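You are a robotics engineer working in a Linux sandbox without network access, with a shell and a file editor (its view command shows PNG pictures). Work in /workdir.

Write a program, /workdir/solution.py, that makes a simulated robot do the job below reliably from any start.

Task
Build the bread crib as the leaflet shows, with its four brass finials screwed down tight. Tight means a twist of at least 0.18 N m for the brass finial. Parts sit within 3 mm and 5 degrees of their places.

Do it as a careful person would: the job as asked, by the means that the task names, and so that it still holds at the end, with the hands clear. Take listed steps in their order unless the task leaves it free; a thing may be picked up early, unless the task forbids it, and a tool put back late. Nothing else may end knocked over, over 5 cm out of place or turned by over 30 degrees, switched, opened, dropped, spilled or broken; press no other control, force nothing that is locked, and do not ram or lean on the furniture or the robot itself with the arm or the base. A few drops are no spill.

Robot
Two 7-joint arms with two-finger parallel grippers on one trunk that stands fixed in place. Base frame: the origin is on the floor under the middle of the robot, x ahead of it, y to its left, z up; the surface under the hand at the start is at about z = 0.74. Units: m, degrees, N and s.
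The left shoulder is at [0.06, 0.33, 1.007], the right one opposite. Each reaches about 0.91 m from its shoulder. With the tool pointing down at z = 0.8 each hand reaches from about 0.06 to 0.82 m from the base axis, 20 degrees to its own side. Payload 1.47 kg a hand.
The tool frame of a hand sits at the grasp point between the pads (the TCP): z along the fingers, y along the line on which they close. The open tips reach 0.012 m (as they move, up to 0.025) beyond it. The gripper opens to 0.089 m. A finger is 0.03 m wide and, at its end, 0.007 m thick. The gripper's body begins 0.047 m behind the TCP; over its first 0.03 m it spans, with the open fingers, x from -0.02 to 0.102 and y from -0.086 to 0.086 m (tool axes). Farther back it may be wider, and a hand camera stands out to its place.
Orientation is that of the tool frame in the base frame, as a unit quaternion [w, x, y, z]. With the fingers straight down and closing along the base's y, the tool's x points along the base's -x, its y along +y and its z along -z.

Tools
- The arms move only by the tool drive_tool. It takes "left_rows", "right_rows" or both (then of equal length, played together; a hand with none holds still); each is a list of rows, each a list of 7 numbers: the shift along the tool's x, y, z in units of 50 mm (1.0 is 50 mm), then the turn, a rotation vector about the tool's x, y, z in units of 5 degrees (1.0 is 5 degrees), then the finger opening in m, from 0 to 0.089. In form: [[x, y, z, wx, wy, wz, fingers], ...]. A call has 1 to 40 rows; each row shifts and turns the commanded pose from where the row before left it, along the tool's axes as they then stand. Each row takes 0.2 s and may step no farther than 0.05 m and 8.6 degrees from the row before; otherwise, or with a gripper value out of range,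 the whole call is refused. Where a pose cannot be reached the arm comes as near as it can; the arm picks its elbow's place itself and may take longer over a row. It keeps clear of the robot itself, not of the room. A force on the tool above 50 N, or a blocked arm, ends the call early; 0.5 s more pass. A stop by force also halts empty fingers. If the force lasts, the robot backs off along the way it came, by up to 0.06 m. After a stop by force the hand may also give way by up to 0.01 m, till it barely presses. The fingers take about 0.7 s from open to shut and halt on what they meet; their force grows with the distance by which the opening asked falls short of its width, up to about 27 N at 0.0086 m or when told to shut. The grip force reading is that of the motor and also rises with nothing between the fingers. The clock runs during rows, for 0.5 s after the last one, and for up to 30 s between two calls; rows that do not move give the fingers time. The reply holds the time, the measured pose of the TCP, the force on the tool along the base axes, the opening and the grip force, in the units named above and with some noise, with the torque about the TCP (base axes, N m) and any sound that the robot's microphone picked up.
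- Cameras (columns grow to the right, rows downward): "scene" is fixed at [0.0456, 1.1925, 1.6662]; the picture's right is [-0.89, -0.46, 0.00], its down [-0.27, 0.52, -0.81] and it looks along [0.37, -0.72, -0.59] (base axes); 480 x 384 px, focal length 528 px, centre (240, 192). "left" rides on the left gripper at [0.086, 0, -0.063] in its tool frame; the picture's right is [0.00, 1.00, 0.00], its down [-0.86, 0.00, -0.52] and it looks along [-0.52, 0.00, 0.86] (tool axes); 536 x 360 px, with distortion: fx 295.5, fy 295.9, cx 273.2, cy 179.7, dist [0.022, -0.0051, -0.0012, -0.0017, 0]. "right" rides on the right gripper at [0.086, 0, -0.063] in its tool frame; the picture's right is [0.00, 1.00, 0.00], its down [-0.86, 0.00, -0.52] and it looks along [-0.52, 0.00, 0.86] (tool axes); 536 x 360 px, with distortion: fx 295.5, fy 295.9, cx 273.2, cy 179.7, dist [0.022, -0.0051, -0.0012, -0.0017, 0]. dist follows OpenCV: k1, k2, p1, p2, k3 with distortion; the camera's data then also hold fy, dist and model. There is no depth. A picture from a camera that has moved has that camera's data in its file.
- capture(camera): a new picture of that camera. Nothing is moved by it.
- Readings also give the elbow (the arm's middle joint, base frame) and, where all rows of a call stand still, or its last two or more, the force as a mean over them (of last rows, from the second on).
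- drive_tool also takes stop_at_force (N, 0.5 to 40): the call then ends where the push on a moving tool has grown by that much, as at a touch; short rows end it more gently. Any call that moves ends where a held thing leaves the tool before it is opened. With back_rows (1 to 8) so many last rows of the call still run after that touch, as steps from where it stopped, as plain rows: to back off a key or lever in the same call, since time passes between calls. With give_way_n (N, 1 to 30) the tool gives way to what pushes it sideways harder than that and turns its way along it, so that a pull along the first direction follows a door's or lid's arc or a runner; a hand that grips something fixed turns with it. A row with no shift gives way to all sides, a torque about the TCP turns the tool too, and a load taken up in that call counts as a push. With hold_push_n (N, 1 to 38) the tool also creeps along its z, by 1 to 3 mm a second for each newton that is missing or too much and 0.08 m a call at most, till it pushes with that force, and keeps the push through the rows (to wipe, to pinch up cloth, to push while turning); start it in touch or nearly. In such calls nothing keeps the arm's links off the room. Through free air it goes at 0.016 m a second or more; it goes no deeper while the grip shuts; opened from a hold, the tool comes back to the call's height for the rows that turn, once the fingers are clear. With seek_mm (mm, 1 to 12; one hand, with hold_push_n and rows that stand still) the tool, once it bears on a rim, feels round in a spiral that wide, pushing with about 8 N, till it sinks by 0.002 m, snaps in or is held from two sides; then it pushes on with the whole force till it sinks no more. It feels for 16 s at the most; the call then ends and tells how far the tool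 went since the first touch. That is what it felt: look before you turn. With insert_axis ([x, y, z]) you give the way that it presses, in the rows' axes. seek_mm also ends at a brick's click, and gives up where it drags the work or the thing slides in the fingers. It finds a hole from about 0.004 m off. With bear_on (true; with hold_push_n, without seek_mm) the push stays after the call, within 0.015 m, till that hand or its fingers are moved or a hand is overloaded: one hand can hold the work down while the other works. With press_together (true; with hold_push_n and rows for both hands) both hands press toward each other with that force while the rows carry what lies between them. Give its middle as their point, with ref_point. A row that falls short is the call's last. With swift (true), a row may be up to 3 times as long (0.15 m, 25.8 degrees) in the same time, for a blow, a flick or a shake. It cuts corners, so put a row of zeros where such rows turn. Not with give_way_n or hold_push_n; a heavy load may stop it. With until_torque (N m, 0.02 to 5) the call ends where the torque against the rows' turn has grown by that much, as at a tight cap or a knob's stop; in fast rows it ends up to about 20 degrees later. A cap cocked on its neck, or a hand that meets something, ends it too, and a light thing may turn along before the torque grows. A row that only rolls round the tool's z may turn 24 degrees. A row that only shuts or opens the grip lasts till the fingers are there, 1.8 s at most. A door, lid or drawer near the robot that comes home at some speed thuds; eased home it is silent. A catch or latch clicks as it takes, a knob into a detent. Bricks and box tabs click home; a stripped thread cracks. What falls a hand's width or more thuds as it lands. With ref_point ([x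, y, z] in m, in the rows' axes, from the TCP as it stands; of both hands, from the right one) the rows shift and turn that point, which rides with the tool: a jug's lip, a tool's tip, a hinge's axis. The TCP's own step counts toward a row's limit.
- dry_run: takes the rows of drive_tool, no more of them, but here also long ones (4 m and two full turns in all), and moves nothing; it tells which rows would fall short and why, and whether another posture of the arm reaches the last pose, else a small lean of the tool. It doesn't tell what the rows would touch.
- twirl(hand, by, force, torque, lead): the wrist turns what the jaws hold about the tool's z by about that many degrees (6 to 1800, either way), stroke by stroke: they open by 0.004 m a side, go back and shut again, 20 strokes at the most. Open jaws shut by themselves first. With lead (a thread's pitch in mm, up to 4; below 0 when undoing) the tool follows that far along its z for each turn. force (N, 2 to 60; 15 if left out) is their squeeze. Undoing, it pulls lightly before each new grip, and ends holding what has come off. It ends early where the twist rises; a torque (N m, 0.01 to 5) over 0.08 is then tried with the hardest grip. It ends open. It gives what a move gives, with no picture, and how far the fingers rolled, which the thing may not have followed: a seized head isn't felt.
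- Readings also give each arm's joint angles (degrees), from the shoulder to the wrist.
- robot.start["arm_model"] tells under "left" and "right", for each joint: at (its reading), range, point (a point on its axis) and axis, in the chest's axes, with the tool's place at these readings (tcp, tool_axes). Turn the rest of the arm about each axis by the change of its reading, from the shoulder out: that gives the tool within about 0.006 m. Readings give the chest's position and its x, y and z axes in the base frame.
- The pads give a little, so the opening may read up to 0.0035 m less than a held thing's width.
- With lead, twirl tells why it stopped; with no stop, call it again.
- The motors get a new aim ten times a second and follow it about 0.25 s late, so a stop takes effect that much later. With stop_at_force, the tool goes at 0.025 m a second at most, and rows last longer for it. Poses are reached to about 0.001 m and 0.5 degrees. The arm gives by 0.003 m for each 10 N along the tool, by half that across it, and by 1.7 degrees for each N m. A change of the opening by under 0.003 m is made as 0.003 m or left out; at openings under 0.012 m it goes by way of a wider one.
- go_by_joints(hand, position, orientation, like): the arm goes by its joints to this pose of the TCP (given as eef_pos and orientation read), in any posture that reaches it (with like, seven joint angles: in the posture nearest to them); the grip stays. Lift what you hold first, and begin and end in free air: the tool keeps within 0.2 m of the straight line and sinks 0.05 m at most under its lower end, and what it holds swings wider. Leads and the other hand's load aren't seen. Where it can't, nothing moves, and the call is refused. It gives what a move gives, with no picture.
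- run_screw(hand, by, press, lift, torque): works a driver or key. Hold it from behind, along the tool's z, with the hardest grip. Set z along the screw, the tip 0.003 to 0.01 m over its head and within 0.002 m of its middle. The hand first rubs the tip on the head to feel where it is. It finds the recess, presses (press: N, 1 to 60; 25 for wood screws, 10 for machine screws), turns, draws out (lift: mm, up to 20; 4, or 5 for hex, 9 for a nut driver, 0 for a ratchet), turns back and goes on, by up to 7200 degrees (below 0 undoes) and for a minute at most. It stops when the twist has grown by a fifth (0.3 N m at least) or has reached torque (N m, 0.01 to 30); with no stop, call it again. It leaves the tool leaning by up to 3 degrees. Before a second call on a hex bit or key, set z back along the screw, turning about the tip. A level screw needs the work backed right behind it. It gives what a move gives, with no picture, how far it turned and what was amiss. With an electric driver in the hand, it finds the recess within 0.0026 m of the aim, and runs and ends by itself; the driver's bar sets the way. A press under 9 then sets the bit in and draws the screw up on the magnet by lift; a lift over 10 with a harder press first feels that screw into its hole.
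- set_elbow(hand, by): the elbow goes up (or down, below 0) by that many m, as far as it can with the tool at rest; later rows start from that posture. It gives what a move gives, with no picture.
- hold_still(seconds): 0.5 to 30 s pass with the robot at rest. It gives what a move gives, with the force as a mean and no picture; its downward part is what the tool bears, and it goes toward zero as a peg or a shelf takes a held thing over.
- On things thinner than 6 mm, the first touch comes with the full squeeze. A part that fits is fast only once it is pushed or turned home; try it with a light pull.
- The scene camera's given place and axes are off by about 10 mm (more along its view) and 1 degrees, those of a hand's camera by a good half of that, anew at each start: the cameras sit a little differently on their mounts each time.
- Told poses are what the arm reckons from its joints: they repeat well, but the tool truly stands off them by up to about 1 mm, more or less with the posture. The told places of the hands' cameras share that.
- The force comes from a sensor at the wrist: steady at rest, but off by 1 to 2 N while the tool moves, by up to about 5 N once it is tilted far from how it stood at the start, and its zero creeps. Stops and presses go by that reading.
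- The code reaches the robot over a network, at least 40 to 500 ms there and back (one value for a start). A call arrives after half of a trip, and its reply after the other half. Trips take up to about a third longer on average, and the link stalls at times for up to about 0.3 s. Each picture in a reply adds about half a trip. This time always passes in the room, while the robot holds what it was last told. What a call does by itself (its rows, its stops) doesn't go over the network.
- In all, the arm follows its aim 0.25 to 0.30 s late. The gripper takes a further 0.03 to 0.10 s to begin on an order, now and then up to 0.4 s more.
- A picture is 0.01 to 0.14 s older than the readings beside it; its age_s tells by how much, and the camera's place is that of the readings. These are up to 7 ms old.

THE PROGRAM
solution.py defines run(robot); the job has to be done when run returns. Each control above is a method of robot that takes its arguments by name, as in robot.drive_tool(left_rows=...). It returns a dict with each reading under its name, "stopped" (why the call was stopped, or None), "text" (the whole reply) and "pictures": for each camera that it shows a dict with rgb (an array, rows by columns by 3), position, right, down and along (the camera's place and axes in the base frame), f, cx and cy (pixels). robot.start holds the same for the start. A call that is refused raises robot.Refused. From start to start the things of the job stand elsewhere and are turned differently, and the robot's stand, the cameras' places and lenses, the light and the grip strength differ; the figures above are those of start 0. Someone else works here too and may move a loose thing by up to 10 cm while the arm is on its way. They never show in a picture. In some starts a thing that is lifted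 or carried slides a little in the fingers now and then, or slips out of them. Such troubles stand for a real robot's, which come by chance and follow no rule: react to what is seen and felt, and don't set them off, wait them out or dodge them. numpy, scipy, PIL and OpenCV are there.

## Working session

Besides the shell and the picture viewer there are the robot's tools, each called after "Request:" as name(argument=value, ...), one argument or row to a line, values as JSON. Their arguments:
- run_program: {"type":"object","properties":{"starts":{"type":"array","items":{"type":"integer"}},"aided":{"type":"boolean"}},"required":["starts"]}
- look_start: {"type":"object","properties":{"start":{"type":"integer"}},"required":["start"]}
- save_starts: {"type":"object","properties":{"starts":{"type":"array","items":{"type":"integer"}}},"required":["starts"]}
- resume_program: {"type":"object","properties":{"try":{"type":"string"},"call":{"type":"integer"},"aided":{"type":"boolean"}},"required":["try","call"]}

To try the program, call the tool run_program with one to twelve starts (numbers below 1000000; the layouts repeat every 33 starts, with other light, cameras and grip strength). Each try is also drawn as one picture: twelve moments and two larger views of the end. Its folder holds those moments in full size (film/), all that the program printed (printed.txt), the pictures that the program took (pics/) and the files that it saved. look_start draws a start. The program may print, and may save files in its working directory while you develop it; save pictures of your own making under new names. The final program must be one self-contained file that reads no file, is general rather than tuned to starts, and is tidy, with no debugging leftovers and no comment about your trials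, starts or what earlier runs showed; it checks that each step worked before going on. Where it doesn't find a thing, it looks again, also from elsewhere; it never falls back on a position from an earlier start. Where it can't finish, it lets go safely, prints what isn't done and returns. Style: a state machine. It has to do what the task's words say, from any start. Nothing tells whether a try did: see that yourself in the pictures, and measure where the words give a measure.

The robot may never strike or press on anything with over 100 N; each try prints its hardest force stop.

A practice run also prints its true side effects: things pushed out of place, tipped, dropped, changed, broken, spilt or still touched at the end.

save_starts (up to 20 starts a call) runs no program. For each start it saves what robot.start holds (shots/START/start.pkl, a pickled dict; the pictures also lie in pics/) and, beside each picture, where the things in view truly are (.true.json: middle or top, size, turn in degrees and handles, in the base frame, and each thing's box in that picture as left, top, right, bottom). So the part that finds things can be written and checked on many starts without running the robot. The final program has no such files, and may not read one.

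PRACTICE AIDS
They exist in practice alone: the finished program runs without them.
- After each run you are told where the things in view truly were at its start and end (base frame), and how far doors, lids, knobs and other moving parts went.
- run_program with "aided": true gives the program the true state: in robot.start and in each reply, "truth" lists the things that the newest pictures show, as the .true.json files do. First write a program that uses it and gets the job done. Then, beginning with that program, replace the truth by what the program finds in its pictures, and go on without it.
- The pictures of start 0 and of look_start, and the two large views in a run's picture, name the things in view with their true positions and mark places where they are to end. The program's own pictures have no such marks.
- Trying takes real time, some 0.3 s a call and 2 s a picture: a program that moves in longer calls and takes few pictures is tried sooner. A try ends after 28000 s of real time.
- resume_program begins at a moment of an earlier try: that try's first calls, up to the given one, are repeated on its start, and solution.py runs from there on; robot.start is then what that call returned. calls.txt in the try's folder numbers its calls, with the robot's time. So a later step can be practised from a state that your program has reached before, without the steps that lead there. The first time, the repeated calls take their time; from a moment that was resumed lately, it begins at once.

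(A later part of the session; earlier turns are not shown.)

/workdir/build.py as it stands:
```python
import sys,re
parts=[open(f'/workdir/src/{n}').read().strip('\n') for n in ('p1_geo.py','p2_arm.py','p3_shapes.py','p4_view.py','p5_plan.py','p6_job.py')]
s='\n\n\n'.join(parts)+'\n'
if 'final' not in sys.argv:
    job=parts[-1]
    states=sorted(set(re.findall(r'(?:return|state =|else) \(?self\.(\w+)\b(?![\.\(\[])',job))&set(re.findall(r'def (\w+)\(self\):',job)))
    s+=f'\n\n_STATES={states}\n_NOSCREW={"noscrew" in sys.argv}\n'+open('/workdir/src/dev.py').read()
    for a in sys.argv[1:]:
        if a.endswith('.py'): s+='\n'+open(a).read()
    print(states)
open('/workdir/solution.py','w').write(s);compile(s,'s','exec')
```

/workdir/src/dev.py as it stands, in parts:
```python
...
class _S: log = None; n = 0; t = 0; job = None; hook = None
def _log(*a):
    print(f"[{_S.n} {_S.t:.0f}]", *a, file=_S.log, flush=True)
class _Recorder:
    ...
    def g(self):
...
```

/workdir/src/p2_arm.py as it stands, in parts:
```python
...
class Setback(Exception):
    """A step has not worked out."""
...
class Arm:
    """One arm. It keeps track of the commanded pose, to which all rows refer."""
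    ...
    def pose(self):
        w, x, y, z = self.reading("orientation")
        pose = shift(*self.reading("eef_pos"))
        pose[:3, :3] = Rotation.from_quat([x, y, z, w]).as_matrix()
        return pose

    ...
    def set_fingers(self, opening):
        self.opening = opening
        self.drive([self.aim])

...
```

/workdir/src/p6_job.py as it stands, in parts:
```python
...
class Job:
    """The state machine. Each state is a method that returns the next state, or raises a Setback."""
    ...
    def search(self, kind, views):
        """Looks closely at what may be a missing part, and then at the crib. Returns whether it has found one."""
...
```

```bash
cd /workdir; cat > hack3.py <<'E'
# practice: lets some parts fall on the way
MAX_SETBACKS = 40
_carry, _drive = Job.carry, Arm.drive
def carry(self):
    if not hasattr(_S, "g"):
        _S.g = np.random.default_rng(int(abs(self.crib.pose[0, 3]) * 1e5)); _S.which = set(_S.g.choice(20, 4, replace=False).tolist())
    n = sum(s.filled for s in self.seats)
    _S.drop = self.surveyed and n in _S.which
    _S.which.discard(n)
    return _carry(self)
Job.carry = carry
def drive(self, poses, **k):
    if getattr(_S, "drop", False) and len(poses) > 8:
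        _S.drop = False; i = int(_S.g.integers(4, len(poses) - 2))
        _drive(self, poses[:i]); self.set_fingers(self.width + 0.008)
        _log("DROP", self.part.kind.name, i, len(poses), self.pose[:3, 3] * 1000); self.set_fingers(0)
        raise Setback("let fall")
    return _drive(self, poses, **k)
Arm.drive = drive
def inspect(self): return self.finish
Job.inspect = inspect
E
python build.py noscrew hack3.py >/dev/null; cat > lg2.py <<'E'
import sys,re
# the story of each setback
for run in sys.argv[1:]:
    print('==',run);out=[]
    for l in open(f'runs/{run}/log.txt'):
        m=re.match(r'\[(\d+) (\d+)\] +(.*)',l.rstrip())
        if not m: continue
        n,t,b=m.groups();b=re.sub(r'\s+',' ',b).replace('[ ','[').replace(' ]',']').replace('. ',' ').replace('.]',']')
        if b.startswith('DROP'): out.append(f'\n{n} '+b)
        elif b.startswith('!!') and 'let fall' not in b: out.append(f'\n{n} '+b.replace('Setback','')[:95])
        elif b.startswith('identify'): out.append(f'|{n} id'+re.sub(r'\[.*\] -> ','',b[8:]))
        elif b.startswith('->') and 'SPARE' in b: out.append(f'|{n} spare '+b.split()[2][:5])
        elif b.startswith('->') and ' None ' in b and float(re.search(r'cost (\S+)',b)[1])>3: out.append(f'|{n} pick '+b.split()[2][:5]+re.search(r'cost( \S+)',b)[1])
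        elif b.startswith('drive_tool') and 'seek' not in b and 'sank' in b: out.append('|seek')
        elif b.startswith(('unscrew','pull')): out.append('|'+b.split()[0])
    print(' '.join(out).strip())
E
```

```text
(no output)
```

Request:
run_program(
  starts=[1,4,6,7,9,10,22,23],
)

```text
start 1: the program ran to its end; ended at 1622 s after 583 calls; force stops 0; side effects: none; picture: runs/027_start1/film.png
truly, at the start (base frame, m): crib base middle [0.487, 0.008, 0.807], turned 100.0 degrees; ash spindle middle [0.614, 0.349, 0.804], turned -90.0 degrees; ash spindle middle [0.614, 0.303, 0.804], turned -90.0 degrees; ash spindle middle [0.614, 0.257, 0.804], turned -90.0 degrees; ash spindle middle [0.614, 0.211, 0.804], turned -90.0 degrees; ash spindle middle [0.666, 0.349, 0.804], turned -90.0 degrees; ash spindle middle [0.666, 0.303, 0.804], turned -90.0 degrees; ash spindle middle [0.666, 0.257, 0.804], turned -90.0 degrees; ash spindle middle [0.666, 0.211, 0.804], turned -90.0 degrees; turned post middle [0.752, -0.165, 0.782], turned 79.0 degrees; turned post middle [0.643, -0.264, 0.782], turned -82.0 degrees; turned post middle [0.443, -0.205, 0.782], turned 33.0 degrees; turned post middle [0.699, -0.349, 0.782], turned -131.0 degrees; long rail middle [0.724, 0.163, 0.748], turned 90.0 degrees; short rail middle [0.633, -0.476, 0.748], turned 129.0 degrees; long rail middle [0.848, 0.307, 0.748], turned 89.0 degrees
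truly, at the end (base frame, m): crib base middle [0.486, 0.007, 0.807], turned 100.0 degrees; ash spindle middle [0.444, -0.053, 0.804], turned 107.0 degrees; ash spindle middle [0.528, 0.068, 0.804], turned -32.0 degrees; ash spindle middle [0.537, 0.017, 0.804], turned -140.0 degrees; ash spindle middle [0.426, 0.05, 0.804], turned 10.0 degrees; ash spindle middle [0.547, -0.034, 0.804], turned 160.0 degrees; ash spindle middle [0.468, 0.11, 0.804], turned -51.0 degrees; ash spindle middle [0.505, -0.095, 0.804], turned -111.0 degrees; ash spindle middle [0.435, -0.002, 0.804], turned 169.0 degrees; turned post middle [0.454, -0.104, 0.806], turned 26.0 degrees; turned post middle [0.519, 0.119, 0.806], turned -20.0 degrees; turned post middle [0.417, 0.101, 0.806], turned 93.0 degrees; turned post middle [0.556, -0.086, 0.806], turned -160.0 degrees; long rail middle [0.538, 0.016, 0.856], turned 100.0 degrees; short rail middle [0.468, 0.109, 0.856], turned -170.0 degrees; long rail middle [0.435, -0.002, 0.856], turned 100.0 degrees
carry: let fall
carry: let fall
carry: let fall
carry: let fall
The crib is built and its finials are tight.
real 1926 cpu 137 sim 1622.3

start 4: the program ran to its end; ended at 2232 s after 864 calls; force stops 0; side effects: none; picture: runs/027_start4/film.png
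truly, at the start (base frame, m): crib base middle [0.488, 0.045, 0.807], turned 13.0 degrees; ash spindle middle [0.564, 0.349, 0.804], turned -90.0 degrees; ash spindle middle [0.564, 0.303, 0.804], turned -90.0 degrees; ash spindle middle [0.564, 0.257, 0.804], turned -90.0 degrees; ash spindle middle [0.564, 0.211, 0.804], turned -90.0 degrees; ash spindle middle [0.616, 0.349, 0.804], turned -90.0 degrees; ash spindle middle [0.616, 0.303, 0.804], turned -90.0 degrees; ash spindle middle [0.616, 0.257, 0.804], turned -90.0 degrees; ash spindle middle [0.616, 0.211, 0.804], turned -90.0 degrees; turned post middle [0.542, -0.322, 0.782], turned 155.0 degrees; turned post middle [0.642, -0.395, 0.782], turned -40.0 degrees; turned post middle [0.583, -0.146, 0.782], turned -126.0 degrees; turned post middle [0.548, -0.096, 0.782], turned 86.0 degrees; long rail middle [0.447, 0.297, 0.748], turned 61.0 degrees; short rail middle [0.689, -0.066, 0.748], turned -83.0 degrees; long rail middle [0.691, 0.293, 0.748], turned 90.0 degrees
truly, at the end (base frame, m): crib base middle [0.488, 0.047, 0.807], turned 14.0 degrees; ash spindle middle [0.551, 0.009, 0.804], turned -170.0 degrees; ash spindle middle [0.589, 0.072, 0.804], turned -135.0 degrees; ash spindle middle [0.501, -0.004, 0.804], turned -94.0 degrees; ash spindle middle [0.475, 0.097, 0.804], turned -53.0 degrees; ash spindle middle [0.526, 0.11, 0.804], turned -124.0 degrees; ash spindle middle [0.425, 0.085, 0.804], turned 115.0 degrees; ash spindle middle [0.45, -0.016, 0.804], turned 144.0 degrees; ash spindle middle [0.387, 0.022, 0.804], turned 173.0 degrees; turned post middle [0.4, -0.029, 0.806], turned -110.0 degrees; turned post middle [0.374, 0.072, 0.806], turned -16.0 degrees; turned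 post middle [0.576, 0.122, 0.806], turned 119.0 degrees; long rail middle [0.476, 0.098, 0.856], turned 14.0 degrees; short rail middle [0.589, 0.072, 0.856], turned -76.0 degrees; long rail middle [0.501, -0.003, 0.856], turned -166.0 degrees; short rail middle [0.387, 0.022, 0.856], turned 104.0 degrees
carry: stopped in row 17 (left hand): the held thing left the tool; the commanded pose is now the measured one
carry: stopped in row 7 (left hand): the held thing left the tool; the commanded pose is now the measured one
carry: stopped in row 18 (right hand): the held thing left the tool; the commanded pose is now the measured one
carry: let fall
carry: the right arm fell short of a pose
carry: let fall
carry: stopped in row 4 (right hand): the held thing left the tool; the commanded pose is now the measured one
carry: stopped in row 4 (left hand): the held thing left the tool; the commanded pose is now the measured one
carry: let fall
carry: stopped in row 8 (left hand): the held thing left the tool; the commanded pose is now the measured one
The crib is built and its finials are tight.
real 2342 cpu 179 sim 2231.7

start 6: the program ran to its end; ended at 5648 s after 2044 calls; force stops 0; side effects: none; picture: runs/027_start6/film.png
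truly, at the start (base frame, m): crib base middle [0.595, 0.0, 0.807], turned -90.0 degrees; ash spindle middle [0.564, 0.349, 0.804], turned -90.0 degrees; ash spindle middle [0.564, 0.303, 0.804], turned -90.0 degrees; ash spindle middle [0.564, 0.257, 0.804], turned -90.0 degrees; ash spindle middle [0.564, 0.211, 0.804], turned -90.0 degrees; ash spindle middle [0.616, 0.349, 0.804], turned -90.0 degrees; ash spindle middle [0.616, 0.303, 0.804], turned -90.0 degrees; ash spindle middle [0.616, 0.257, 0.804], turned -90.0 degrees; ash spindle middle [0.616, 0.211, 0.804], turned -90.0 degrees; turned post middle [0.69, -0.332, 0.782], turned -25.0 degrees; turned post middle [0.774, -0.343, 0.782], turned 100.0 degrees; turned post middle [0.409, -0.238, 0.782], turned -146.0 degrees; turned post middle [0.509, -0.475, 0.782], turned -122.0 degrees; long rail middle [0.6, 0.157, 0.748], turned 1.0 degrees; short rail middle [0.708, -0.092, 0.748], turned -91.0 degrees; long rail middle [0.797, 0.296, 0.748], turned 161.0 degrees
truly, at the end (base frame, m): crib base middle [0.595, 0.0, 0.807], turned -90.0 degrees; ash spindle middle [0.647, 0.0, 0.804], turned -160.0 degrees; ash spindle middle [0.543, 0.0, 0.804], turned 130.0 degrees; ash spindle middle [0.595, -0.104, 0.804], turned -119.0 degrees; ash spindle middle [0.647, 0.052, 0.804], turned -22.0 degrees; ash spindle middle [0.647, -0.052, 0.804], turned 150.0 degrees; ash spindle middle [0.543, 0.052, 0.804], turned 0.0 degrees; ash spindle middle [0.543, -0.052, 0.804], turned 165.0 degrees; ash spindle middle [0.595, 0.104, 0.804], turned -44.0 degrees; turned post middle [0.647, -0.104, 0.806], turned -74.0 degrees; turned post middle [0.543, -0.104, 0.806], turned 50.0 degrees; turned post middle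 [0.647, 0.105, 0.806], turned -45.0 degrees; turned post middle [0.543, 0.104, 0.806], turned 38.0 degrees; long rail middle [0.544, 0.001, 0.856], turned 90.0 degrees; short rail middle [0.32, 0.159, 0.816], turned 135.0 degrees; long rail middle [0.647, 0.0, 0.856], turned 90.0 degrees
carry: let fall
grasp: the fingers did not close on the spindle
carry: let fall
carry: let fall
grasp: the fingers did not close on the short rail
approach: the right arm fell short of a pose
approach: the right arm fell short of a pose
approach: the right arm fell short of a pose
approach: the right arm fell short of a pose
approach: the right arm fell short of a pose
approach: the right arm fell short of a pose
approach: the right arm fell short of a pose
approach: the right arm fell short of a pose
approach: the right arm fell short of a pose
approach: the right arm fell short of a pose
approach: the right arm fell short of a pose
approach: the right arm fell short of a pose
approach: the right arm fell short of a pose
approach: the right arm fell short of a pose
approach: the right arm fell short of a pose
approach: the right arm fell short of a pose
grasp: the fingers did not close on the short rail
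approach: the right arm fell short of a pose
approach: the right arm fell short of a pose
approach: the right arm fell short of a pose
approach: the right arm fell short of a pose
grasp: the fingers did not close on the short rail
approach: the right arm fell short of a pose
approach: the right arm fell short of a pose
approach: the right arm fell short of a pose
approach: the right arm fell short of a pose
approach: the right arm fell short of a pose
grasp: the fingers did not close on the short rail
approach: the right arm fell short of a pose
approach: the right arm fell short of a pose
approach: the right arm fell short of a pose
approach: the right arm fell short of a pose
approach: the right arm fell short of a pose
approach: the right arm fell short of a pose
approach: the right arm fell short of a pose
approach: the right arm fell short of a pose
Not done: a short rail is not seen in its place, a finial is not seen in its place, a finial is not seen in its place, a finial is not seen in its place, a finial is not seen in its place.
real 5245 cpu 776 sim 5648.1

start 7: the program ran to its end; ended at 2940 s after 1053 calls; force stops 0; side effects: crib finial3 was dropped, not set down; crib finial0 was dropped, not set down; crib long0 was dropped, not set down; picture: runs/027_start7/film.png
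truly, at the start (base frame, m): crib base middle [0.582, 0.128, 0.807], turned -91.0 degrees; ash spindle middle [0.564, 0.449, 0.804], turned -90.0 degrees; ash spindle middle [0.564, 0.403, 0.804], turned -90.0 degrees; ash spindle middle [0.564, 0.357, 0.804], turned -90.0 degrees; ash spindle middle [0.564, 0.311, 0.804], turned -90.0 degrees; ash spindle middle [0.616, 0.449, 0.804], turned -90.0 degrees; ash spindle middle [0.616, 0.403, 0.804], turned -90.0 degrees; ash spindle middle [0.616, 0.357, 0.804], turned -90.0 degrees; ash spindle middle [0.616, 0.311, 0.804], turned -90.0 degrees; turned post middle [0.517, -0.076, 0.782], turned -81.0 degrees; turned post middle [0.626, -0.265, 0.782], turned -37.0 degrees; turned post middle [0.44, -0.001, 0.782], turned 127.0 degrees; turned post middle [0.522, -0.219, 0.782], turned 156.0 degrees; long rail middle [0.7, 0.299, 0.748], turned -91.0 degrees; short rail middle [0.692, -0.14, 0.748], turned -100.0 degrees; long rail middle [0.77, 0.209, 0.748], turned 98.0 degrees
truly, at the end (base frame, m): crib base middle [0.582, 0.129, 0.807], turned -91.0 degrees; ash spindle middle [0.584, 0.233, 0.804], turned -159.0 degrees; ash spindle middle [0.635, 0.18, 0.804], turned -92.0 degrees; ash spindle middle [0.634, 0.128, 0.804], turned 2.0 degrees; ash spindle middle [0.633, 0.076, 0.804], turned 156.0 degrees; ash spindle middle [0.581, 0.025, 0.804], turned 119.0 degrees; turned post middle [0.636, 0.232, 0.806], turned -11.0 degrees; turned post middle [0.633, 0.025, 0.806], turned 119.0 degrees; turned post middle [0.532, 0.234, 0.806], turned 169.0 degrees; long rail middle [0.635, 0.128, 0.856], turned 89.0 degrees; short rail middle [0.581, 0.025, 0.856], turned 179.0 degrees; long rail middle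 [0.531, 0.13, 0.856], turned 89.0 degrees; short rail middle [0.585, 0.233, 0.856], turned 179.0 degrees; brass finial middle [0.532, 0.234, 0.884], turned -55.0 degrees; brass finial middle [0.636, 0.232, 0.884], turned 138.0 degrees; brass finial middle [0.633, 0.024, 0.884], turned 115.0 degrees
carry: stopped in row 16 (left hand): the held thing left the tool; the commanded pose is now the measured one
carry: stopped in row 5 (left hand): the held thing left the tool; the commanded pose is now the measured one
carry: stopped in row 7 (left hand): the held thing left the tool; the commanded pose is now the measured one
carry: let fall
carry: let fall
approach: something is in the way at the long rail
carry: let fall
grasp: the fingers did not close on the short rail
carry: let fall
carry: stopped in row 5 (right hand): the held thing left the tool; the commanded pose is now the measured one
carry: stopped in row 5 (left hand): the held thing left the tool; the commanded pose is now the measured one
release: the right arm fell short of a pose
The crib is built and its finials are tight.
real 3520 cpu 305 sim 2940.4

start 9: the program ran to its end; ended at 2395 s after 843 calls; force stops 0; side effects: none; picture: runs/027_start9/film.png
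truly, at the start (base frame, m): crib base middle [0.546, 0.068, 0.807], turned -18.0 degrees; ash spindle middle [0.614, 0.349, 0.804], turned -90.0 degrees; ash spindle middle [0.614, 0.303, 0.804], turned -90.0 degrees; ash spindle middle [0.614, 0.257, 0.804], turned -90.0 degrees; ash spindle middle [0.614, 0.211, 0.804], turned -90.0 degrees; ash spindle middle [0.666, 0.349, 0.804], turned -90.0 degrees; ash spindle middle [0.666, 0.303, 0.804], turned -90.0 degrees; ash spindle middle [0.666, 0.257, 0.804], turned -90.0 degrees; ash spindle middle [0.666, 0.211, 0.804], turned -90.0 degrees; turned post middle [0.603, -0.372, 0.782], turned -54.0 degrees; turned post middle [0.565, -0.274, 0.782], turned 111.0 degrees; turned post middle [0.621, -0.264, 0.782], turned 20.0 degrees; turned post middle [0.896, -0.321, 0.782], turned -159.0 degrees; long rail middle [0.749, 0.133, 0.748], turned -91.0 degrees; short rail middle [0.774, -0.205, 0.748], turned 90.0 degrees; long rail middle [0.827, 0.11, 0.748], turned -100.0 degrees
truly, at the end (base frame, m): crib base middle [0.546, 0.068, 0.807], turned -18.0 degrees; ash spindle middle [0.614, 0.349, 0.804], turned -90.0 degrees; ash spindle middle [0.614, 0.303, 0.804], turned -90.0 degrees; ash spindle middle [0.614, 0.257, 0.804], turned -90.0 degrees; ash spindle middle [0.614, 0.211, 0.804], turned -90.0 degrees; ash spindle middle [0.665, 0.128, 0.763], turned 155.0 degrees; ash spindle middle [0.666, 0.303, 0.804], turned -90.0 degrees; ash spindle middle [0.666, 0.257, 0.804], turned -90.0 degrees; ash spindle middle [0.666, 0.211, 0.804], turned -90.0 degrees; turned post middle [0.603, -0.372, 0.782], turned -54.0 degrees; turned post middle [0.565, -0.274, 0.782], turned 111.0 degrees; turned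 post middle [0.621, -0.264, 0.782], turned 20.0 degrees; turned post middle [0.896, -0.321, 0.782], turned -159.0 degrees; long rail middle [0.749, 0.133, 0.748], turned -91.0 degrees; short rail middle [0.774, -0.205, 0.748], turned 90.0 degrees; long rail middle [0.827, 0.11, 0.748], turned -100.0 degrees
carry: let fall
choose: there is no way to bring a spindle to its place
choose: there is no way to bring a spindle to its place
choose: there is no way to bring a spindle to its place
choose: there is no way to bring a spindle to its place
choose: there is no way to bring a spindle to its place
choose: there is no way to bring a spindle to its place
choose: there is no way to bring a spindle to its place
choose: there is no way to bring a spindle to its place
choose: there is no way to bring a spindle to its place
choose: there is no way to bring a spindle to its place
choose: there is no way to bring a spindle to its place
choose: there is no way to bring a spindle to its place
choose: there is no way to bring a spindle to its place
choose: there is no way to bring a spindle to its place
choose: there is no way to bring a spindle to its place
choose: there is no way to bring a spindle to its place
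choose: there is no way to bring a spindle to its place
choose: there is no way to bring a spindle to its place
choose: there is no way to bring a spindle to its place
choose: there is no way to bring a spindle to its place
Not done: a spindle is not seen in its place, a spindle is not seen in its place, a spindle is not seen in its place, a spindle is not seen in its place, a spindle is not seen in its place, a spindle is not seen in its place, a spindle is not seen in its place, a spindle is not seen in its place, a post is not seen in its place, a post is not seen in its place, a post is not seen in its place, a post is not seen in its place, a long rail is not seen in its place, a long rail is not seen in its place, a short rail is not seen in its place, a short rail is not seen in its place, a finial is not seen in its place, a finial is not seen in its place, a finial is not seen in its place, a finial is not seen in its place.
real 2730 cpu 988 sim 2394.8

start 10: the program ran to its end; ended at 3027 s after 1151 calls; force stops 0; side effects: none; picture: runs/027_start10/film.png
truly, at the start (base frame, m): crib base middle [0.532, 0.13, 0.807], turned -178.0 degrees; ash spindle middle [0.614, 0.499, 0.804], turned -90.0 degrees; ash spindle middle [0.614, 0.453, 0.804], turned -90.0 degrees; ash spindle middle [0.614, 0.407, 0.804], turned -90.0 degrees; ash spindle middle [0.614, 0.361, 0.804], turned -90.0 degrees; ash spindle middle [0.666, 0.499, 0.804], turned -90.0 degrees; ash spindle middle [0.666, 0.453, 0.804], turned -90.0 degrees; ash spindle middle [0.666, 0.407, 0.804], turned -90.0 degrees; ash spindle middle [0.666, 0.361, 0.804], turned -90.0 degrees; turned post middle [0.518, -0.005, 0.782], turned 89.0 degrees; turned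 post middle [0.54, -0.267, 0.782], turned -58.0 degrees; turned post middle [0.755, 0.068, 0.782], turned -5.0 degrees; turned post middle [0.743, -0.265, 0.782], turned -25.0 degrees; long rail middle [0.773, 0.435, 0.748], turned -91.0 degrees; short rail middle [0.63, -0.083, 0.748], turned -136.0 degrees; long rail middle [0.62, 0.256, 0.748], turned -172.0 degrees
truly, at the end (base frame, m): crib base middle [0.532, 0.13, 0.807], turned -178.0 degrees; ash spindle middle [0.585, 0.08, 0.804], turned 180.0 degrees; ash spindle middle [0.478, 0.181, 0.804], turned -63.0 degrees; ash spindle middle [0.533, 0.079, 0.804], turned -178.0 degrees; ash spindle middle [0.428, 0.127, 0.804], turned 85.0 degrees; ash spindle middle [0.582, 0.184, 0.804], turned -122.0 degrees; ash spindle middle [0.636, 0.134, 0.804], turned 150.0 degrees; ash spindle middle [0.524, 0.115, 0.77], turned 151.0 degrees; ash spindle middle [0.53, 0.183, 0.804], turned -54.0 degrees; turned post middle [0.518, -0.005, 0.782], turned 89.0 degrees; turned post middle [0.54, -0.267, 0.782], turned -58.0 degrees; turned post middle [0.755, 0.068, 0.782], turned -5.0 degrees; turned post middle [0.743, -0.265, 0.782], turned -25.0 degrees; long rail middle [0.773, 0.435, 0.748], turned -91.0 degrees; short rail middle [0.63, -0.083, 0.748], turned -136.0 degrees; long rail middle [0.619, 0.257, 0.748], turned -172.0 degrees
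carry: let fall
carry: let fall
carry: let fall
carry: stopped in row 11 (left hand): the held thing left the tool; the commanded pose is now the measured one
choose: no spindle is in sight
choose: no spindle is in sight
choose: no spindle is in sight
choose: no spindle is in sight
choose: no spindle is in sight
choose: no spindle is in sight
choose: no spindle is in sight
choose: no spindle is in sight
choose: no spindle is in sight
choose: no spindle is in sight
Not done: a spindle is not seen in its place, a post is not seen in its place, a post is not seen in its place, a post is not seen in its place, a post is not seen in its place, a long rail is not seen in its place, a long rail is not seen in its place, a short rail is not seen in its place, a short rail is not seen in its place, a finial is not seen in its place, a finial is not seen in its place, a finial is not seen in its place, a finial is not seen in its place.
real 2496 cpu 281 sim 3026.3

start 22: the program ran to its end; ended at 1530 s after 584 calls; force stops 0; side effects: none; picture: runs/027_start22/film.png
truly, at the start (base frame, m): crib base middle [0.507, 0.082, 0.807], turned -4.0 degrees; ash spindle middle [0.564, 0.349, 0.804], turned -90.0 degrees; ash spindle middle [0.564, 0.303, 0.804], turned -90.0 degrees; ash spindle middle [0.564, 0.257, 0.804], turned -90.0 degrees; ash spindle middle [0.564, 0.211, 0.804], turned -90.0 degrees; ash spindle middle [0.616, 0.349, 0.804], turned -90.0 degrees; ash spindle middle [0.616, 0.303, 0.804], turned -90.0 degrees; ash spindle middle [0.616, 0.257, 0.804], turned -90.0 degrees; ash spindle middle [0.616, 0.211, 0.804], turned -90.0 degrees; turned post middle [0.466, -0.039, 0.782], turned 144.0 degrees; turned post middle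 [0.509, -0.306, 0.782], turned -81.0 degrees; turned post middle [0.73, -0.211, 0.782], turned 67.0 degrees; turned post middle [0.549, -0.363, 0.782], turned 92.0 degrees; long rail middle [0.722, 0.146, 0.748], turned -90.0 degrees; short rail middle [0.638, -0.132, 0.748], turned -15.0 degrees; long rail middle [0.677, 0.146, 0.748], turned -89.0 degrees
truly, at the end (base frame, m): crib base middle [0.507, 0.08, 0.807], turned -5.0 degrees; ash spindle middle [0.459, 0.136, 0.804], turned -102.0 degrees; ash spindle middle [0.61, 0.071, 0.804], turned -45.0 degrees; ash spindle middle [0.403, 0.088, 0.804], turned -162.0 degrees; ash spindle middle [0.511, 0.132, 0.804], turned -55.0 degrees; ash spindle middle [0.502, 0.028, 0.804], turned 133.0 degrees; ash spindle middle [0.451, 0.033, 0.804], turned -123.0 degrees; ash spindle middle [0.563, 0.128, 0.804], turned -65.0 degrees; ash spindle middle [0.554, 0.024, 0.804], turned -70.0 degrees; turned post middle [0.606, 0.02, 0.806], turned 172.0 degrees; turned post middle [0.614, 0.123, 0.806], turned -46.0 degrees; turned post middle [0.399, 0.037, 0.806], turned -166.0 degrees; turned post middle [0.407, 0.14, 0.806], turned -145.0 degrees; long rail middle [0.511, 0.132, 0.856], turned -4.0 degrees; short rail middle [0.611, 0.072, 0.856], turned 86.0 degrees; long rail middle [0.503, 0.028, 0.856], turned -5.0 degrees
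carry: let fall
carry: let fall
carry: let fall
carry: let fall
The crib is built and its finials are tight.
real 1811 cpu 152 sim 1530.2

start 23: the program ran to its end; ended at 2526 s after 991 calls; force stops 0; side effects: none; picture: runs/027_start23/film.png
truly, at the start (base frame, m): crib base middle [0.482, 0.149, 0.807], turned 152.0 degrees; ash spindle middle [0.564, 0.449, 0.804], turned -90.0 degrees; ash spindle middle [0.564, 0.403, 0.804], turned -90.0 degrees; ash spindle middle [0.564, 0.357, 0.804], turned -90.0 degrees; ash spindle middle [0.564, 0.311, 0.804], turned -90.0 degrees; ash spindle middle [0.616, 0.449, 0.804], turned -90.0 degrees; ash spindle middle [0.616, 0.403, 0.804], turned -90.0 degrees; ash spindle middle [0.616, 0.357, 0.804], turned -90.0 degrees; ash spindle middle [0.616, 0.311, 0.804], turned -90.0 degrees; turned post middle [0.444, -0.131, 0.782], turned 113.0 degrees; turned post middle [0.774, 0.002, 0.782], turned 14.0 degrees; turned post middle [0.557, -0.381, 0.782], turned -25.0 degrees; turned post middle [0.589, -0.056, 0.782], turned -97.0 degrees; long rail middle [0.696, 0.356, 0.748], turned 75.0 degrees; short rail middle [0.719, 0.058, 0.748], turned -86.0 degrees; long rail middle [0.782, 0.231, 0.748], turned -89.0 degrees
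truly, at the end (base frame, m): crib base middle [0.482, 0.149, 0.807], turned 152.0 degrees; ash spindle middle [0.552, 0.17, 0.804], turned -151.0 degrees; ash spindle middle [0.506, 0.195, 0.804], turned -149.0 degrees; ash spindle middle [0.573, 0.1, 0.804], turned -131.0 degrees; ash spindle middle [0.411, 0.127, 0.804], turned 42.0 degrees; ash spindle middle [0.503, 0.078, 0.804], turned 153.0 degrees; ash spindle middle [0.469, 0.252, 0.746], turned -125.0 degrees; ash spindle middle [0.39, 0.198, 0.804], turned -59.0 degrees; ash spindle middle [0.46, 0.219, 0.804], turned -116.0 degrees; turned post middle [0.444, -0.131, 0.782], turned 113.0 degrees; turned post middle [0.774, 0.002, 0.782], turned 14.0 degrees; turned post middle [0.557, -0.381, 0.782], turned -25.0 degrees; turned post middle [0.589, -0.056, 0.782], turned -97.0 degrees; long rail middle [0.696, 0.356, 0.748], turned 75.0 degrees; short rail middle [0.719, 0.058, 0.748], turned -86.0 degrees; long rail middle [0.782, 0.231, 0.748], turned -89.0 degrees
carry: let fall
carry: let fall
choose: there is no way to bring a spindle to its place
choose: there is no way to bring a spindle to its place
choose: there is no way to bring a spindle to its place
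choose: there is no way to bring a spindle to its place
choose: there is no way to bring a spindle to its place
choose: there is no way to bring a spindle to its place
choose: there is no way to bring a spindle to its place
choose: there is no way to bring a spindle to its place
choose: there is no way to bring a spindle to its place
choose: there is no way to bring a spindle to its place
choose: there is no way to bring a spindle to its place
choose: there is no way to bring a spindle to its place
choose: there is no way to bring a spindle to its place
choose: there is no way to bring a spindle to its place
choose: there is no way to bring a spindle to its place
choose: there is no way to bring a spindle to its place
choose: there is no way to bring a spindle to its place
choose: there is no way to bring a spindle to its place
choose: there is no way to bring a spindle to its place
choose: there is no way to bring a spindle to its place
Not done: a spindle is not seen in its place, a post is not seen in its place, a post is not seen in its place, a post is not seen in its place, a post is not seen in its place, a long rail is not seen in its place, a long rail is not seen in its place, a short rail is not seen in its place, a short rail is not seen in its place, a finial is not seen in its place, a finial is not seen in its place, a finial is not seen in its place, a finial is not seen in its place.
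real 2126 cpu 205 sim 2525.9
```

```bash
cd /workdir; python lg2.py 027_start1 027_start4 027_start22 027_start7 | cut -c1-420; for r in 6 9 10 23; do python lg2.py 027_start$r | head -12 | cut -c1-420; done
```

```text
== 027_start1
164 DROP post 10 13 [535.2 -112.9 996.4] |202 id post 0.96 [547.5 -181.4 752.7] lean 90 yaw 100 
238 DROP post 8 24 [700.5 -176 997.4] |280 id post 1.06 [680.8 -83.2 752.7] lean 90 yaw 103 |280 pick post 3.5 |295 pick post 3.6 |331 pick long 6.0 
355 DROP short rail 5 21 [632.5 -476.3 937.8] |395 id short rail 1.00 [617 -483.7 748.1] lean 0 yaw 111 |seek 
466 DROP finial 5 14 [626.9 -117.1 937.6] |510 id finial 1.21 [645.4 -72.9 754.4] lean 180 yaw -160 |510 pick finia 3.5 |518 spare finia |539 pick finia 6.9 |546 spare finia |553 pick finia 3.6 |563 spare finia
== 027_start4
109 !! carry ('stopped in row 17 (left hand): the held thing left the tool; the commanded pose is n |148 id spindle 0.98 [499.9 -5.3 804.5] lean 0 yaw 33 
194 !! carry ('stopped in row 7 (left hand): the held thing left the tool; the commanded pose is no |232 id post 0.87 [482.2 -197.1 752.7] lean 90 yaw 144 
238 !! carry ('stopped in row 18 (right hand): the held thing left the tool; the commanded pose is  |278 id post 1.02 [575.5 -370.4 752.7] lean 90 yaw 163 |307 pick post 3.6 
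314 DROP post 27 35 [584.2 -188.1 986] |354 id post 1.05 [583.2 -249.4 752.8] lean 90 yaw 103 |354 pick post 3.5 |369 pick post 3.6 
377 !! carry ('the right arm fell short of a pose') |380 spare post |421 id post 1.04 [620.2 -240.2 782.1] lean 0 yaw 21 
443 DROP long rail 8 16 [463.4 251.8 938.7] |483 id long rail 0.97 [461.9 254.9 747.9] lean 0 yaw 63 
491 !! carry ('stopped in row 4 (right hand): the held thing left the tool; the commanded pose is n |529 id long rail 0.96 [461.9 257.7 748.1] lean 0 yaw 63 |seek 
557 !! carry ('stopped in row 4 (left hand): the held thing left the tool; the commanded pose is no |595 id long rail 1.03 [693.2 292.8 748.1] lean 0 yaw 88 
697 DROP finial 5 19 [831.4 -218.8 940.5] |738 id finial 0.80 [833.9 -241.1 752.4] lean 90 yaw -99 |738 pick finia 3.9 |745 spare finia |752 pick finia 3.6 
759 !! carry ('stopped in row 8 (left hand): the held thing left the tool; the commanded pose is no |799 id finial 0.12 [190.6 -777.3 844.9] lean 90 yaw -98 |799 id finial 0.12 [206.2 -750.9 892.6] lean 90 yaw 85 |812 id finial 0.13 [159 -786.5 882.5] lean 78 yaw -177 |812 id finial 0.09 [259.3 -777.1 879.9] lean 0 yaw 173 |823 id finial 0.22 [161.1 -780 867.1] lean 90 yaw 43 |823 id finial 0.24 [987.7 -712.1 747.9] 
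== 027_start22
57 DROP spindle 16 22 [579.1 121.8 1025] |98 id spindle 0.45 [518.5 97.6 770] lean 90 yaw 24 |105 spare spind 
148 DROP spindle 10 18 [589.6 189.7 1023.9] |190 id spindle 0.98 [505.7 178.1 746.3] lean 90 yaw 158 
224 DROP spindle 5 29 [616 211.4 1023.6] |267 pick spind 4.5 |299 pick spind 3.6 |306 spare spind |seek 
503 DROP finial 12 25 [578.7 4.5 937.8] |541 id finial 0.79 [558.6 -72.2 752.4] lean 90 yaw 60 |548 spare finia |555 pick finia 3.6 |562 spare finia
== 027_start7
113 !! carry ('stopped in row 16 (left hand): the held thing left the tool; the commanded pose is n |151 id spindle 1.03 [578.4 105.1 770.2] lean 90 yaw 89 |157 spare spind 
171 !! carry ('stopped in row 5 (left hand): the held thing left the tool; the commanded pose is no |211 id spindle 1.03 [579.9 107.1 770.2] lean 90 yaw 89 |211 pick spind 5.5 
218 !! carry ('stopped in row 7 (left hand): the held thing left the tool; the commanded pose is no |257 id spindle 0.98 [573.1 89.7 770.2] lean 90 yaw 85 |257 pick spind 5.2 |264 spare spind 
387 DROP post 10 32 [504.9 -137 997.2] |425 id post 1.03 [529.9 -79.3 752.7] lean 90 yaw -112 |425 pick post 3.7 
447 DROP long rail 8 14 [684 239.1 939.9] |486 id long rail 0.73 [679.3 243.6 754.1] lean 102 yaw 100 
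489 !! approach ('something is in the way at the long rail') |527 id long rail 1.03 [794.1 285.2 748.5] lean 0 yaw 99 |538 id long rail 0.76 [679.4 243.5 754.5] lean 104 yaw 100 |557 pick long 9.8 
565 DROP long rail 24 30 [402.1 95.9 1112] |606 id long rail 1.01 [246.2 101.9 752.6] lean 90 yaw 169 |606 pick long 3.6 |616 spare long |623 pick long 6.6 |658 pick short 6.8 
663 !! grasp ('the fingers did not close on the short rail') |703 id short rail 0.96 [798 -14.7 748.2] lean 0 yaw 80 |703 pick short 7.2 |seek 
730 DROP finial 8 36 [434.7 100.1 939.8] |772 id finial 0.85 [429 115.6 752.4] lean 90 yaw 111 
779 !! carry ('stopped in row 5 (right hand): the held thing left the tool; the commanded pose is n |818 id finial 0.92 [590.6 -261.9 751.6] lean 179 yaw -108 |830 pick finia 3.5 |836 spare finia |856 pick finia 3.6 |866 spare finia 
880 !! carry ('stopped in row 5 (left hand): the held thing left the tool; the commanded pose is no |923 id finial 0.69 [574.1 -44.7 752.4] lean 90 yaw -88 |923 pick finia 3.8 |930 spare finia 
937 !! release ('the right arm fell short of a pose') |977 id finial 0.89 [486.7 245.5 754] lean 0 yaw -8 |977 pick finia 3.8 |985 spare finia |1005 pick finia 6.7 |1013 spare finia |1020 pick finia 3.6 |1029 spare finia
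== 027_start6
107 DROP spindle 17 24 [585.1 42.4 1024] |153 id spindle 0.74 [651.4 35.2 769.9] lean 90 yaw -2 |159 spare spind |218 pick spind 5.2 
225 !! grasp ('the fingers did not close on the spindle') |270 id spindle 1.04 [340.8 139.2 746] lean 90 yaw 135 |270 pick spind 3.6 |362 pick long 6.1 
369 DROP long rail 10 24 [591.2 130.1 954] |409 id long rail 0.97 [635.3 144 752.4] lean 90 yaw 174 |409 pick long 9.8 |415 spare long |422 pick long 3.6 |429 spare long |436 pick long 6.5 |468 pick short 6.9 
475 DROP short rail 18 23 [442.6 89.3 948.5] |514 id short rail 0.95 [426.5 136.4 748] lean 180 yaw 63 |514 pick short 6.3 |520 spare short |527 pick short 6.7 
532 !! grasp ('the fingers did not close on the short rail') |570 id short rail 1.01 [320 159.5 816] lean 90 yaw 69 |570 pick short 8.7 
573 !! approach ('the right arm fell short of a pose') |612 id short rail 1.01 [320.2 159.3 816] lean 90 yaw 119 |612 pick short 10.7 
615 !! approach ('the right arm fell short of a pose') |653 id short rail 1.01 [320.1 159.3 816] lean 90 yaw 145 |653 pick short 12.7 
656 !! approach ('the right arm fell short of a pose') |695 id short rail 1.02 [320.2 159.4 816] lean 90 yaw 175 |695 pick short 14.7 
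698 !! approach ('the right arm fell short of a pose') |737 id short rail 1.03 [320.3 159.3 816] lean 90 yaw 123 |737 pick short 16.7 
740 !! approach ('the right arm fell short of a pose') |778 id short rail 1.02 [320.1 159.3 816] lean 90 yaw 74 |778 pick short 18.7 
781 !! approach ('the right arm fell short of a pose') |820 id short rail 1.03 [320.1 159.4 816] lean 90 yaw 132 |820 pick short 20.7 
== 027_start9
57 DROP spindle 13 24 [654.2 192.1 1028] |96 id spindle 0.80 [664.8 128.4 762.9] lean 72 yaw -108 
96 !! choose ('there is no way to bring a spindle to its place') |135 id spindle 0.80 [664.7 128.4 763.5] lean 72 yaw -108 
135 !! choose ('there is no way to bring a spindle to its place') |174 id spindle 0.79 [664.7 128.4 763] lean 72 yaw -108 
174 !! choose ('there is no way to bring a spindle to its place') |212 id spindle 0.79 [664.9 128.4 762.9] lean 72 yaw -108 
212 !! choose ('there is no way to bring a spindle to its place') |251 id spindle 0.81 [664.8 128.3 763.1] lean 72 yaw -108 
251 !! choose ('there is no way to bring a spindle to its place') |290 id spindle 0.80 [664.8 128.4 762.6] lean 72 yaw -108 
290 !! choose ('there is no way to bring a spindle to its place') |330 id spindle 0.79 [664.9 128.3 762.8] lean 72 yaw -108 
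330 !! choose ('there is no way to bring a spindle to its place') |369 id spindle 0.80 [664.8 128.4 763.2] lean 72 yaw -108 
369 !! choose ('there is no way to bring a spindle to its place') |409 id spindle 0.78 [664.7 128.4 763.4] lean 72 yaw -108 
409 !! choose ('there is no way to bring a spindle to its place') |447 id spindle 0.80 [664.7 128.4 762.8] lean 72 yaw -108 
447 !! choose ('there is no way to bring a spindle to its place') |486 id spindle 0.80 [664.9 128.4 762.6] lean 72 yaw -108 
== 027_start10
70 DROP spindle 5 19 [666.3 497.6 1022.8] |112 id spindle 1.07 [694 575 746] lean 90 yaw 130 
132 DROP spindle 14 17 [545 207 1024.3] |172 id spindle 0.64 [544.4 176.4 770] lean 90 yaw -92 |172 pick spind 3.6 
205 DROP spindle 27 38 [557 152.3 1024.5] |247 id spindle 0.38 [525.1 113.4 769.9] lean 90 yaw -118 |247 id spindle 0.03 [494.7 100.6 821.8] lean 19 yaw 113 |261 id spindle 0.40 [525.5 113.2 769.9] lean 90 yaw -117 |261 id spindle 0.14 [503 89.5 813.6] lean 29 yaw 74 |273 id spindle 0.18 [303.1 -452.5 739.5] lean 90 yaw 0 |273 id spindle 0.08 [214.2 -536.4 745.9] lean 90 yaw 169 |285 id spindle 0.37 [525.4 113.8 769.
291 !! carry ('stopped in row 11 (left hand): the held thing left the tool; the commanded pose is n |332 id spindle 0.39 [525.4 113.3 769.9] lean 90 yaw -117 |332 id spindle 0.90 [772 289.8 746] lean 90 yaw 153 |348 id spindle 0.38 [525.3 113.2 769.9] lean 90 yaw -117 |348 id spindle 0.08 [497.1 98.3 824.4] lean 30 yaw 103 |361 id spindle 0.22 [520 -450.1 731.7] lean 90 yaw -0 |361 id spindle 0.18 [319.1 -451.3 735.5
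440 !! choose ('no spindle is in sight') |481 id spindle 0.27 [525.5 112 770] lean 90 yaw -119 |481 id spindle 0.08 [501.2 63.9 745.9] lean 90 yaw 63 |492 id spindle 0.03 [377.5 -469.1 782.6] lean 37 yaw -150 |492 id spindle 0.03 [316.4 -505.4 794.1] lean 40 yaw 28 |503 id spindle 0.09 [980 -592.4 799.9] lean 60 yaw 163 |503 id spindle 0.05 [497.5 -461.9 776] lean 53 yaw -15 |516 id spindle 0.34 [525.8 114.4 770] lea
516 !! choose ('no spindle is in sight') |555 id spindle 0.33 [525.6 113.7 769.9] lean 90 yaw -118 |555 id spindle 0.12 [520.6 137 808.9] lean 45 yaw -141 |571 id spindle 0.33 [525.9 114.3 769.9] lean 90 yaw -118 |571 id spindle 0.14 [530.8 148.7 819.3] lean 26 yaw -147 |583 id spindle 0.20 [483.2 -452.1 739.7] lean 90 yaw 0 |583 id spindle 0.14 [290.4 -452.4 739.3] lean 90 yaw -180 |596 id spindle 0.32 [526.2 114.1 
596 !! choose ('no spindle is in sight') |637 id spindle 0.30 [525.3 112 769.9] lean 90 yaw -118 |637 id spindle 0.07 [495.3 96.5 820.3] lean 31 yaw 106 |649 id spindle 0.18 [319.6 -451.1 734.8] lean 90 yaw -0 |649 id spindle 0.18 [389.2 -449.8 731.6] lean 90 yaw 0 |660 id spindle 0.29 [665.1 -450.8 732.2] lean 90 yaw 0 |660 id spindle 0.22 [450.5 -450.7 732.5] lean 90 yaw -0 |673 id spindle 0.32 [525.4 113.3 769.9] 
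673 !! choose ('no spindle is in sight') |714 id spindle 0.34 [525.7 113.9 770] lean 90 yaw -117 |714 id spindle 0.04 [498.2 96.8 820.3] lean 23 yaw 117 |725 id spindle 0.08 [372.4 -468.8 784.3] lean 39 yaw -150 |725 id spindle 0.16 [411.5 -452.6 739.1] lean 90 yaw 0 |738 id spindle 0.23 [984.3 -473.7 786.5] lean 67 yaw 172 |738 id spindle 0.03 [437 -465.8 787.9] lean 36 yaw -28 |754 id spindle 0.36 [525.6 113.8 769.
754 !! choose ('no spindle is in sight') |794 id spindle 0.33 [525.9 114.4 769.9] lean 90 yaw -118 |794 id spindle 0.05 [498 101.1 819.2] lean 27 yaw 112 |808 id spindle 0.33 [525.4 112.6 769.9] lean 90 yaw -118 |808 id spindle 0.16 [530.2 147.5 818] lean 27 yaw -149 |824 id spindle 0.31 [526.3 113.6 770] lean 90 yaw -117 |824 id spindle 0.05 [496.1 90.9 818.1] lean 20 yaw 128 |839 id spindle 0.36 [525.7 113.7 769.9]
839 !! choose ('no spindle is in sight') |879 id spindle 0.34 [525.6 113.5 769.9] lean 90 yaw -118 |879 id spindle 0.02 [502.4 66.7 749.7] lean 71 yaw 63 |892 id spindle 0.18 [548.7 -452.7 737.9] lean 80 yaw -4 |892 id spindle 0.20 [442.6 -450.7 732.8] lean 90 yaw -0 |904 id spindle 0.20 [424.6 -449 730.4] lean 90 yaw -0 |904 id spindle 0.15 [337.8 -450.7 733.8] lean 90 yaw -0 |917 id spindle 0.35 [525.8 114.1 770] l
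917 !! choose ('no spindle is in sight') |957 id spindle 0.30 [525.7 114.1 769.9] lean 90 yaw -118 |957 id spindle 0.07 [517.7 142.8 822.6] lean 39 yaw -144 |968 id spindle 0.07 [380.6 -464.6 782.7] lean 45 yaw -160 |968 id spindle 0.16 [439.9 -452.7 739.8] lean 90 yaw 0 |981 id spindle 0.09 [1034.7 -612 773.1] lean 90 yaw 90 |981 id spindle 0.17 [605.8 -452.7 739.6] lean 90 yaw 0 |994 id spindle 0.34 [525.7 114.3 77
== 027_start23
97 DROP spindle 12 26 [584.2 284.7 1024.6] |136 id spindle 1.01 [469.3 252.6 745.9] lean 90 yaw 145 
158 DROP spindle 17 25 [521.3 161.6 1024] |200 id spindle 0.82 [522.8 160.3 823] lean 0 yaw 83 |208 spare spind 
216 !! choose ('there is no way to bring a spindle to its place') |255 id spindle 1.00 [469.5 252.4 746] lean 90 yaw 145 
281 !! choose ('there is no way to bring a spindle to its place') |323 id spindle 1.01 [469.4 252.6 745.9] lean 90 yaw 145 
323 !! choose ('there is no way to bring a spindle to its place') |361 id spindle 1.01 [469.3 252.6 746] lean 90 yaw 145 
361 !! choose ('there is no way to bring a spindle to its place') |400 id spindle 1.01 [469.3 252.4 746] lean 90 yaw 145 
400 !! choose ('there is no way to bring a spindle to its place') |438 id spindle 1.00 [469.4 252.5 745.9] lean 90 yaw 145 
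438 !! choose ('there is no way to bring a spindle to its place') |476 id spindle 1.00 [469.3 252.6 746] lean 90 yaw 145 
476 !! choose ('there is no way to bring a spindle to its place') |514 id spindle 1.00 [469.3 252.6 746] lean 90 yaw 145 
528 !! choose ('there is no way to bring a spindle to its place') |568 id spindle 1.01 [469.4 252.6 746] lean 90 yaw 145 
568 !! choose ('there is no way to bring a spindle to its place') |606 id spindle 1.00 [469.4 252.6 745.9] lean 90 yaw 145 
```

```bash
cd /workdir; ls; wc -l src/*; cat build.py; cat ed.py
```

```text
a.txt
an1.py
an2.py
b.txt
ba.py
bak
build.py
cal.pkl
dv.py
e.py
ed.py
hack1.py
hack2.py
hack3.py
he_left.npy
lay.py
lg.py
lg2.py
mont.py
pics
rec.py
rp.py
runs
sh.py
shots
solution.py
src
start0
t.py
t1.py
t10.py
t11.py
t12.py
t13.py
t2.py
t3.py
t4.py
t5.py
t6.py
t7.py
t8.py
t9.py
tr.py
view
vis0.py
worlds.pkl
xlib.py
   77 src/dev.py
   81 src/p1_geo.py
  196 src/p2_arm.py
  209 src/p3_shapes.py
  307 src/p4_view.py
  185 src/p5_plan.py
  521 src/p6_job.py
 1576 total
import sys,re
parts=[open(f'/workdir/src/{n}').read().strip('\n') for n in ('p1_geo.py','p2_arm.py','p3_shapes.py','p4_view.py','p5_plan.py','p6_job.py')]
s='\n\n\n'.join(parts)+'\n'
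if 'final' not in sys.argv:
    job=parts[-1]
    states=sorted(set(re.findall(r'(?:return|state =|else) \(?self\.(\w+)\b(?![\.\(\[])',job))&set(re.findall(r'def (\w+)\(self\):',job)))
    s+=f'\n\n_STATES={states}\n_NOSCREW={"noscrew" in sys.argv}\n'+open('/workdir/src/dev.py').read()
    for a in sys.argv[1:]:
        if a.endswith('.py'): s+='\n'+open(a).read()
    print(states)
open('/workdir/solution.py','w').write(s);compile(s,'s','exec')
def sub(path, old, new):
    path='/workdir/src/'+path
    s=open(path).read(); assert s.count(old)==1,(path,old[:70],s.count(old)); open(path,'w').write(s.replace(old,new))
def between(path, a, b, new):
    path='/workdir/src/'+path
    s=open(path).read(); assert s.count(a)==1,(a,s.count(a)); i=s.index(a); j=s.index(b,i+1) if b else len(s); open(path,'w').write(s[:i]+new+s[j:])
```

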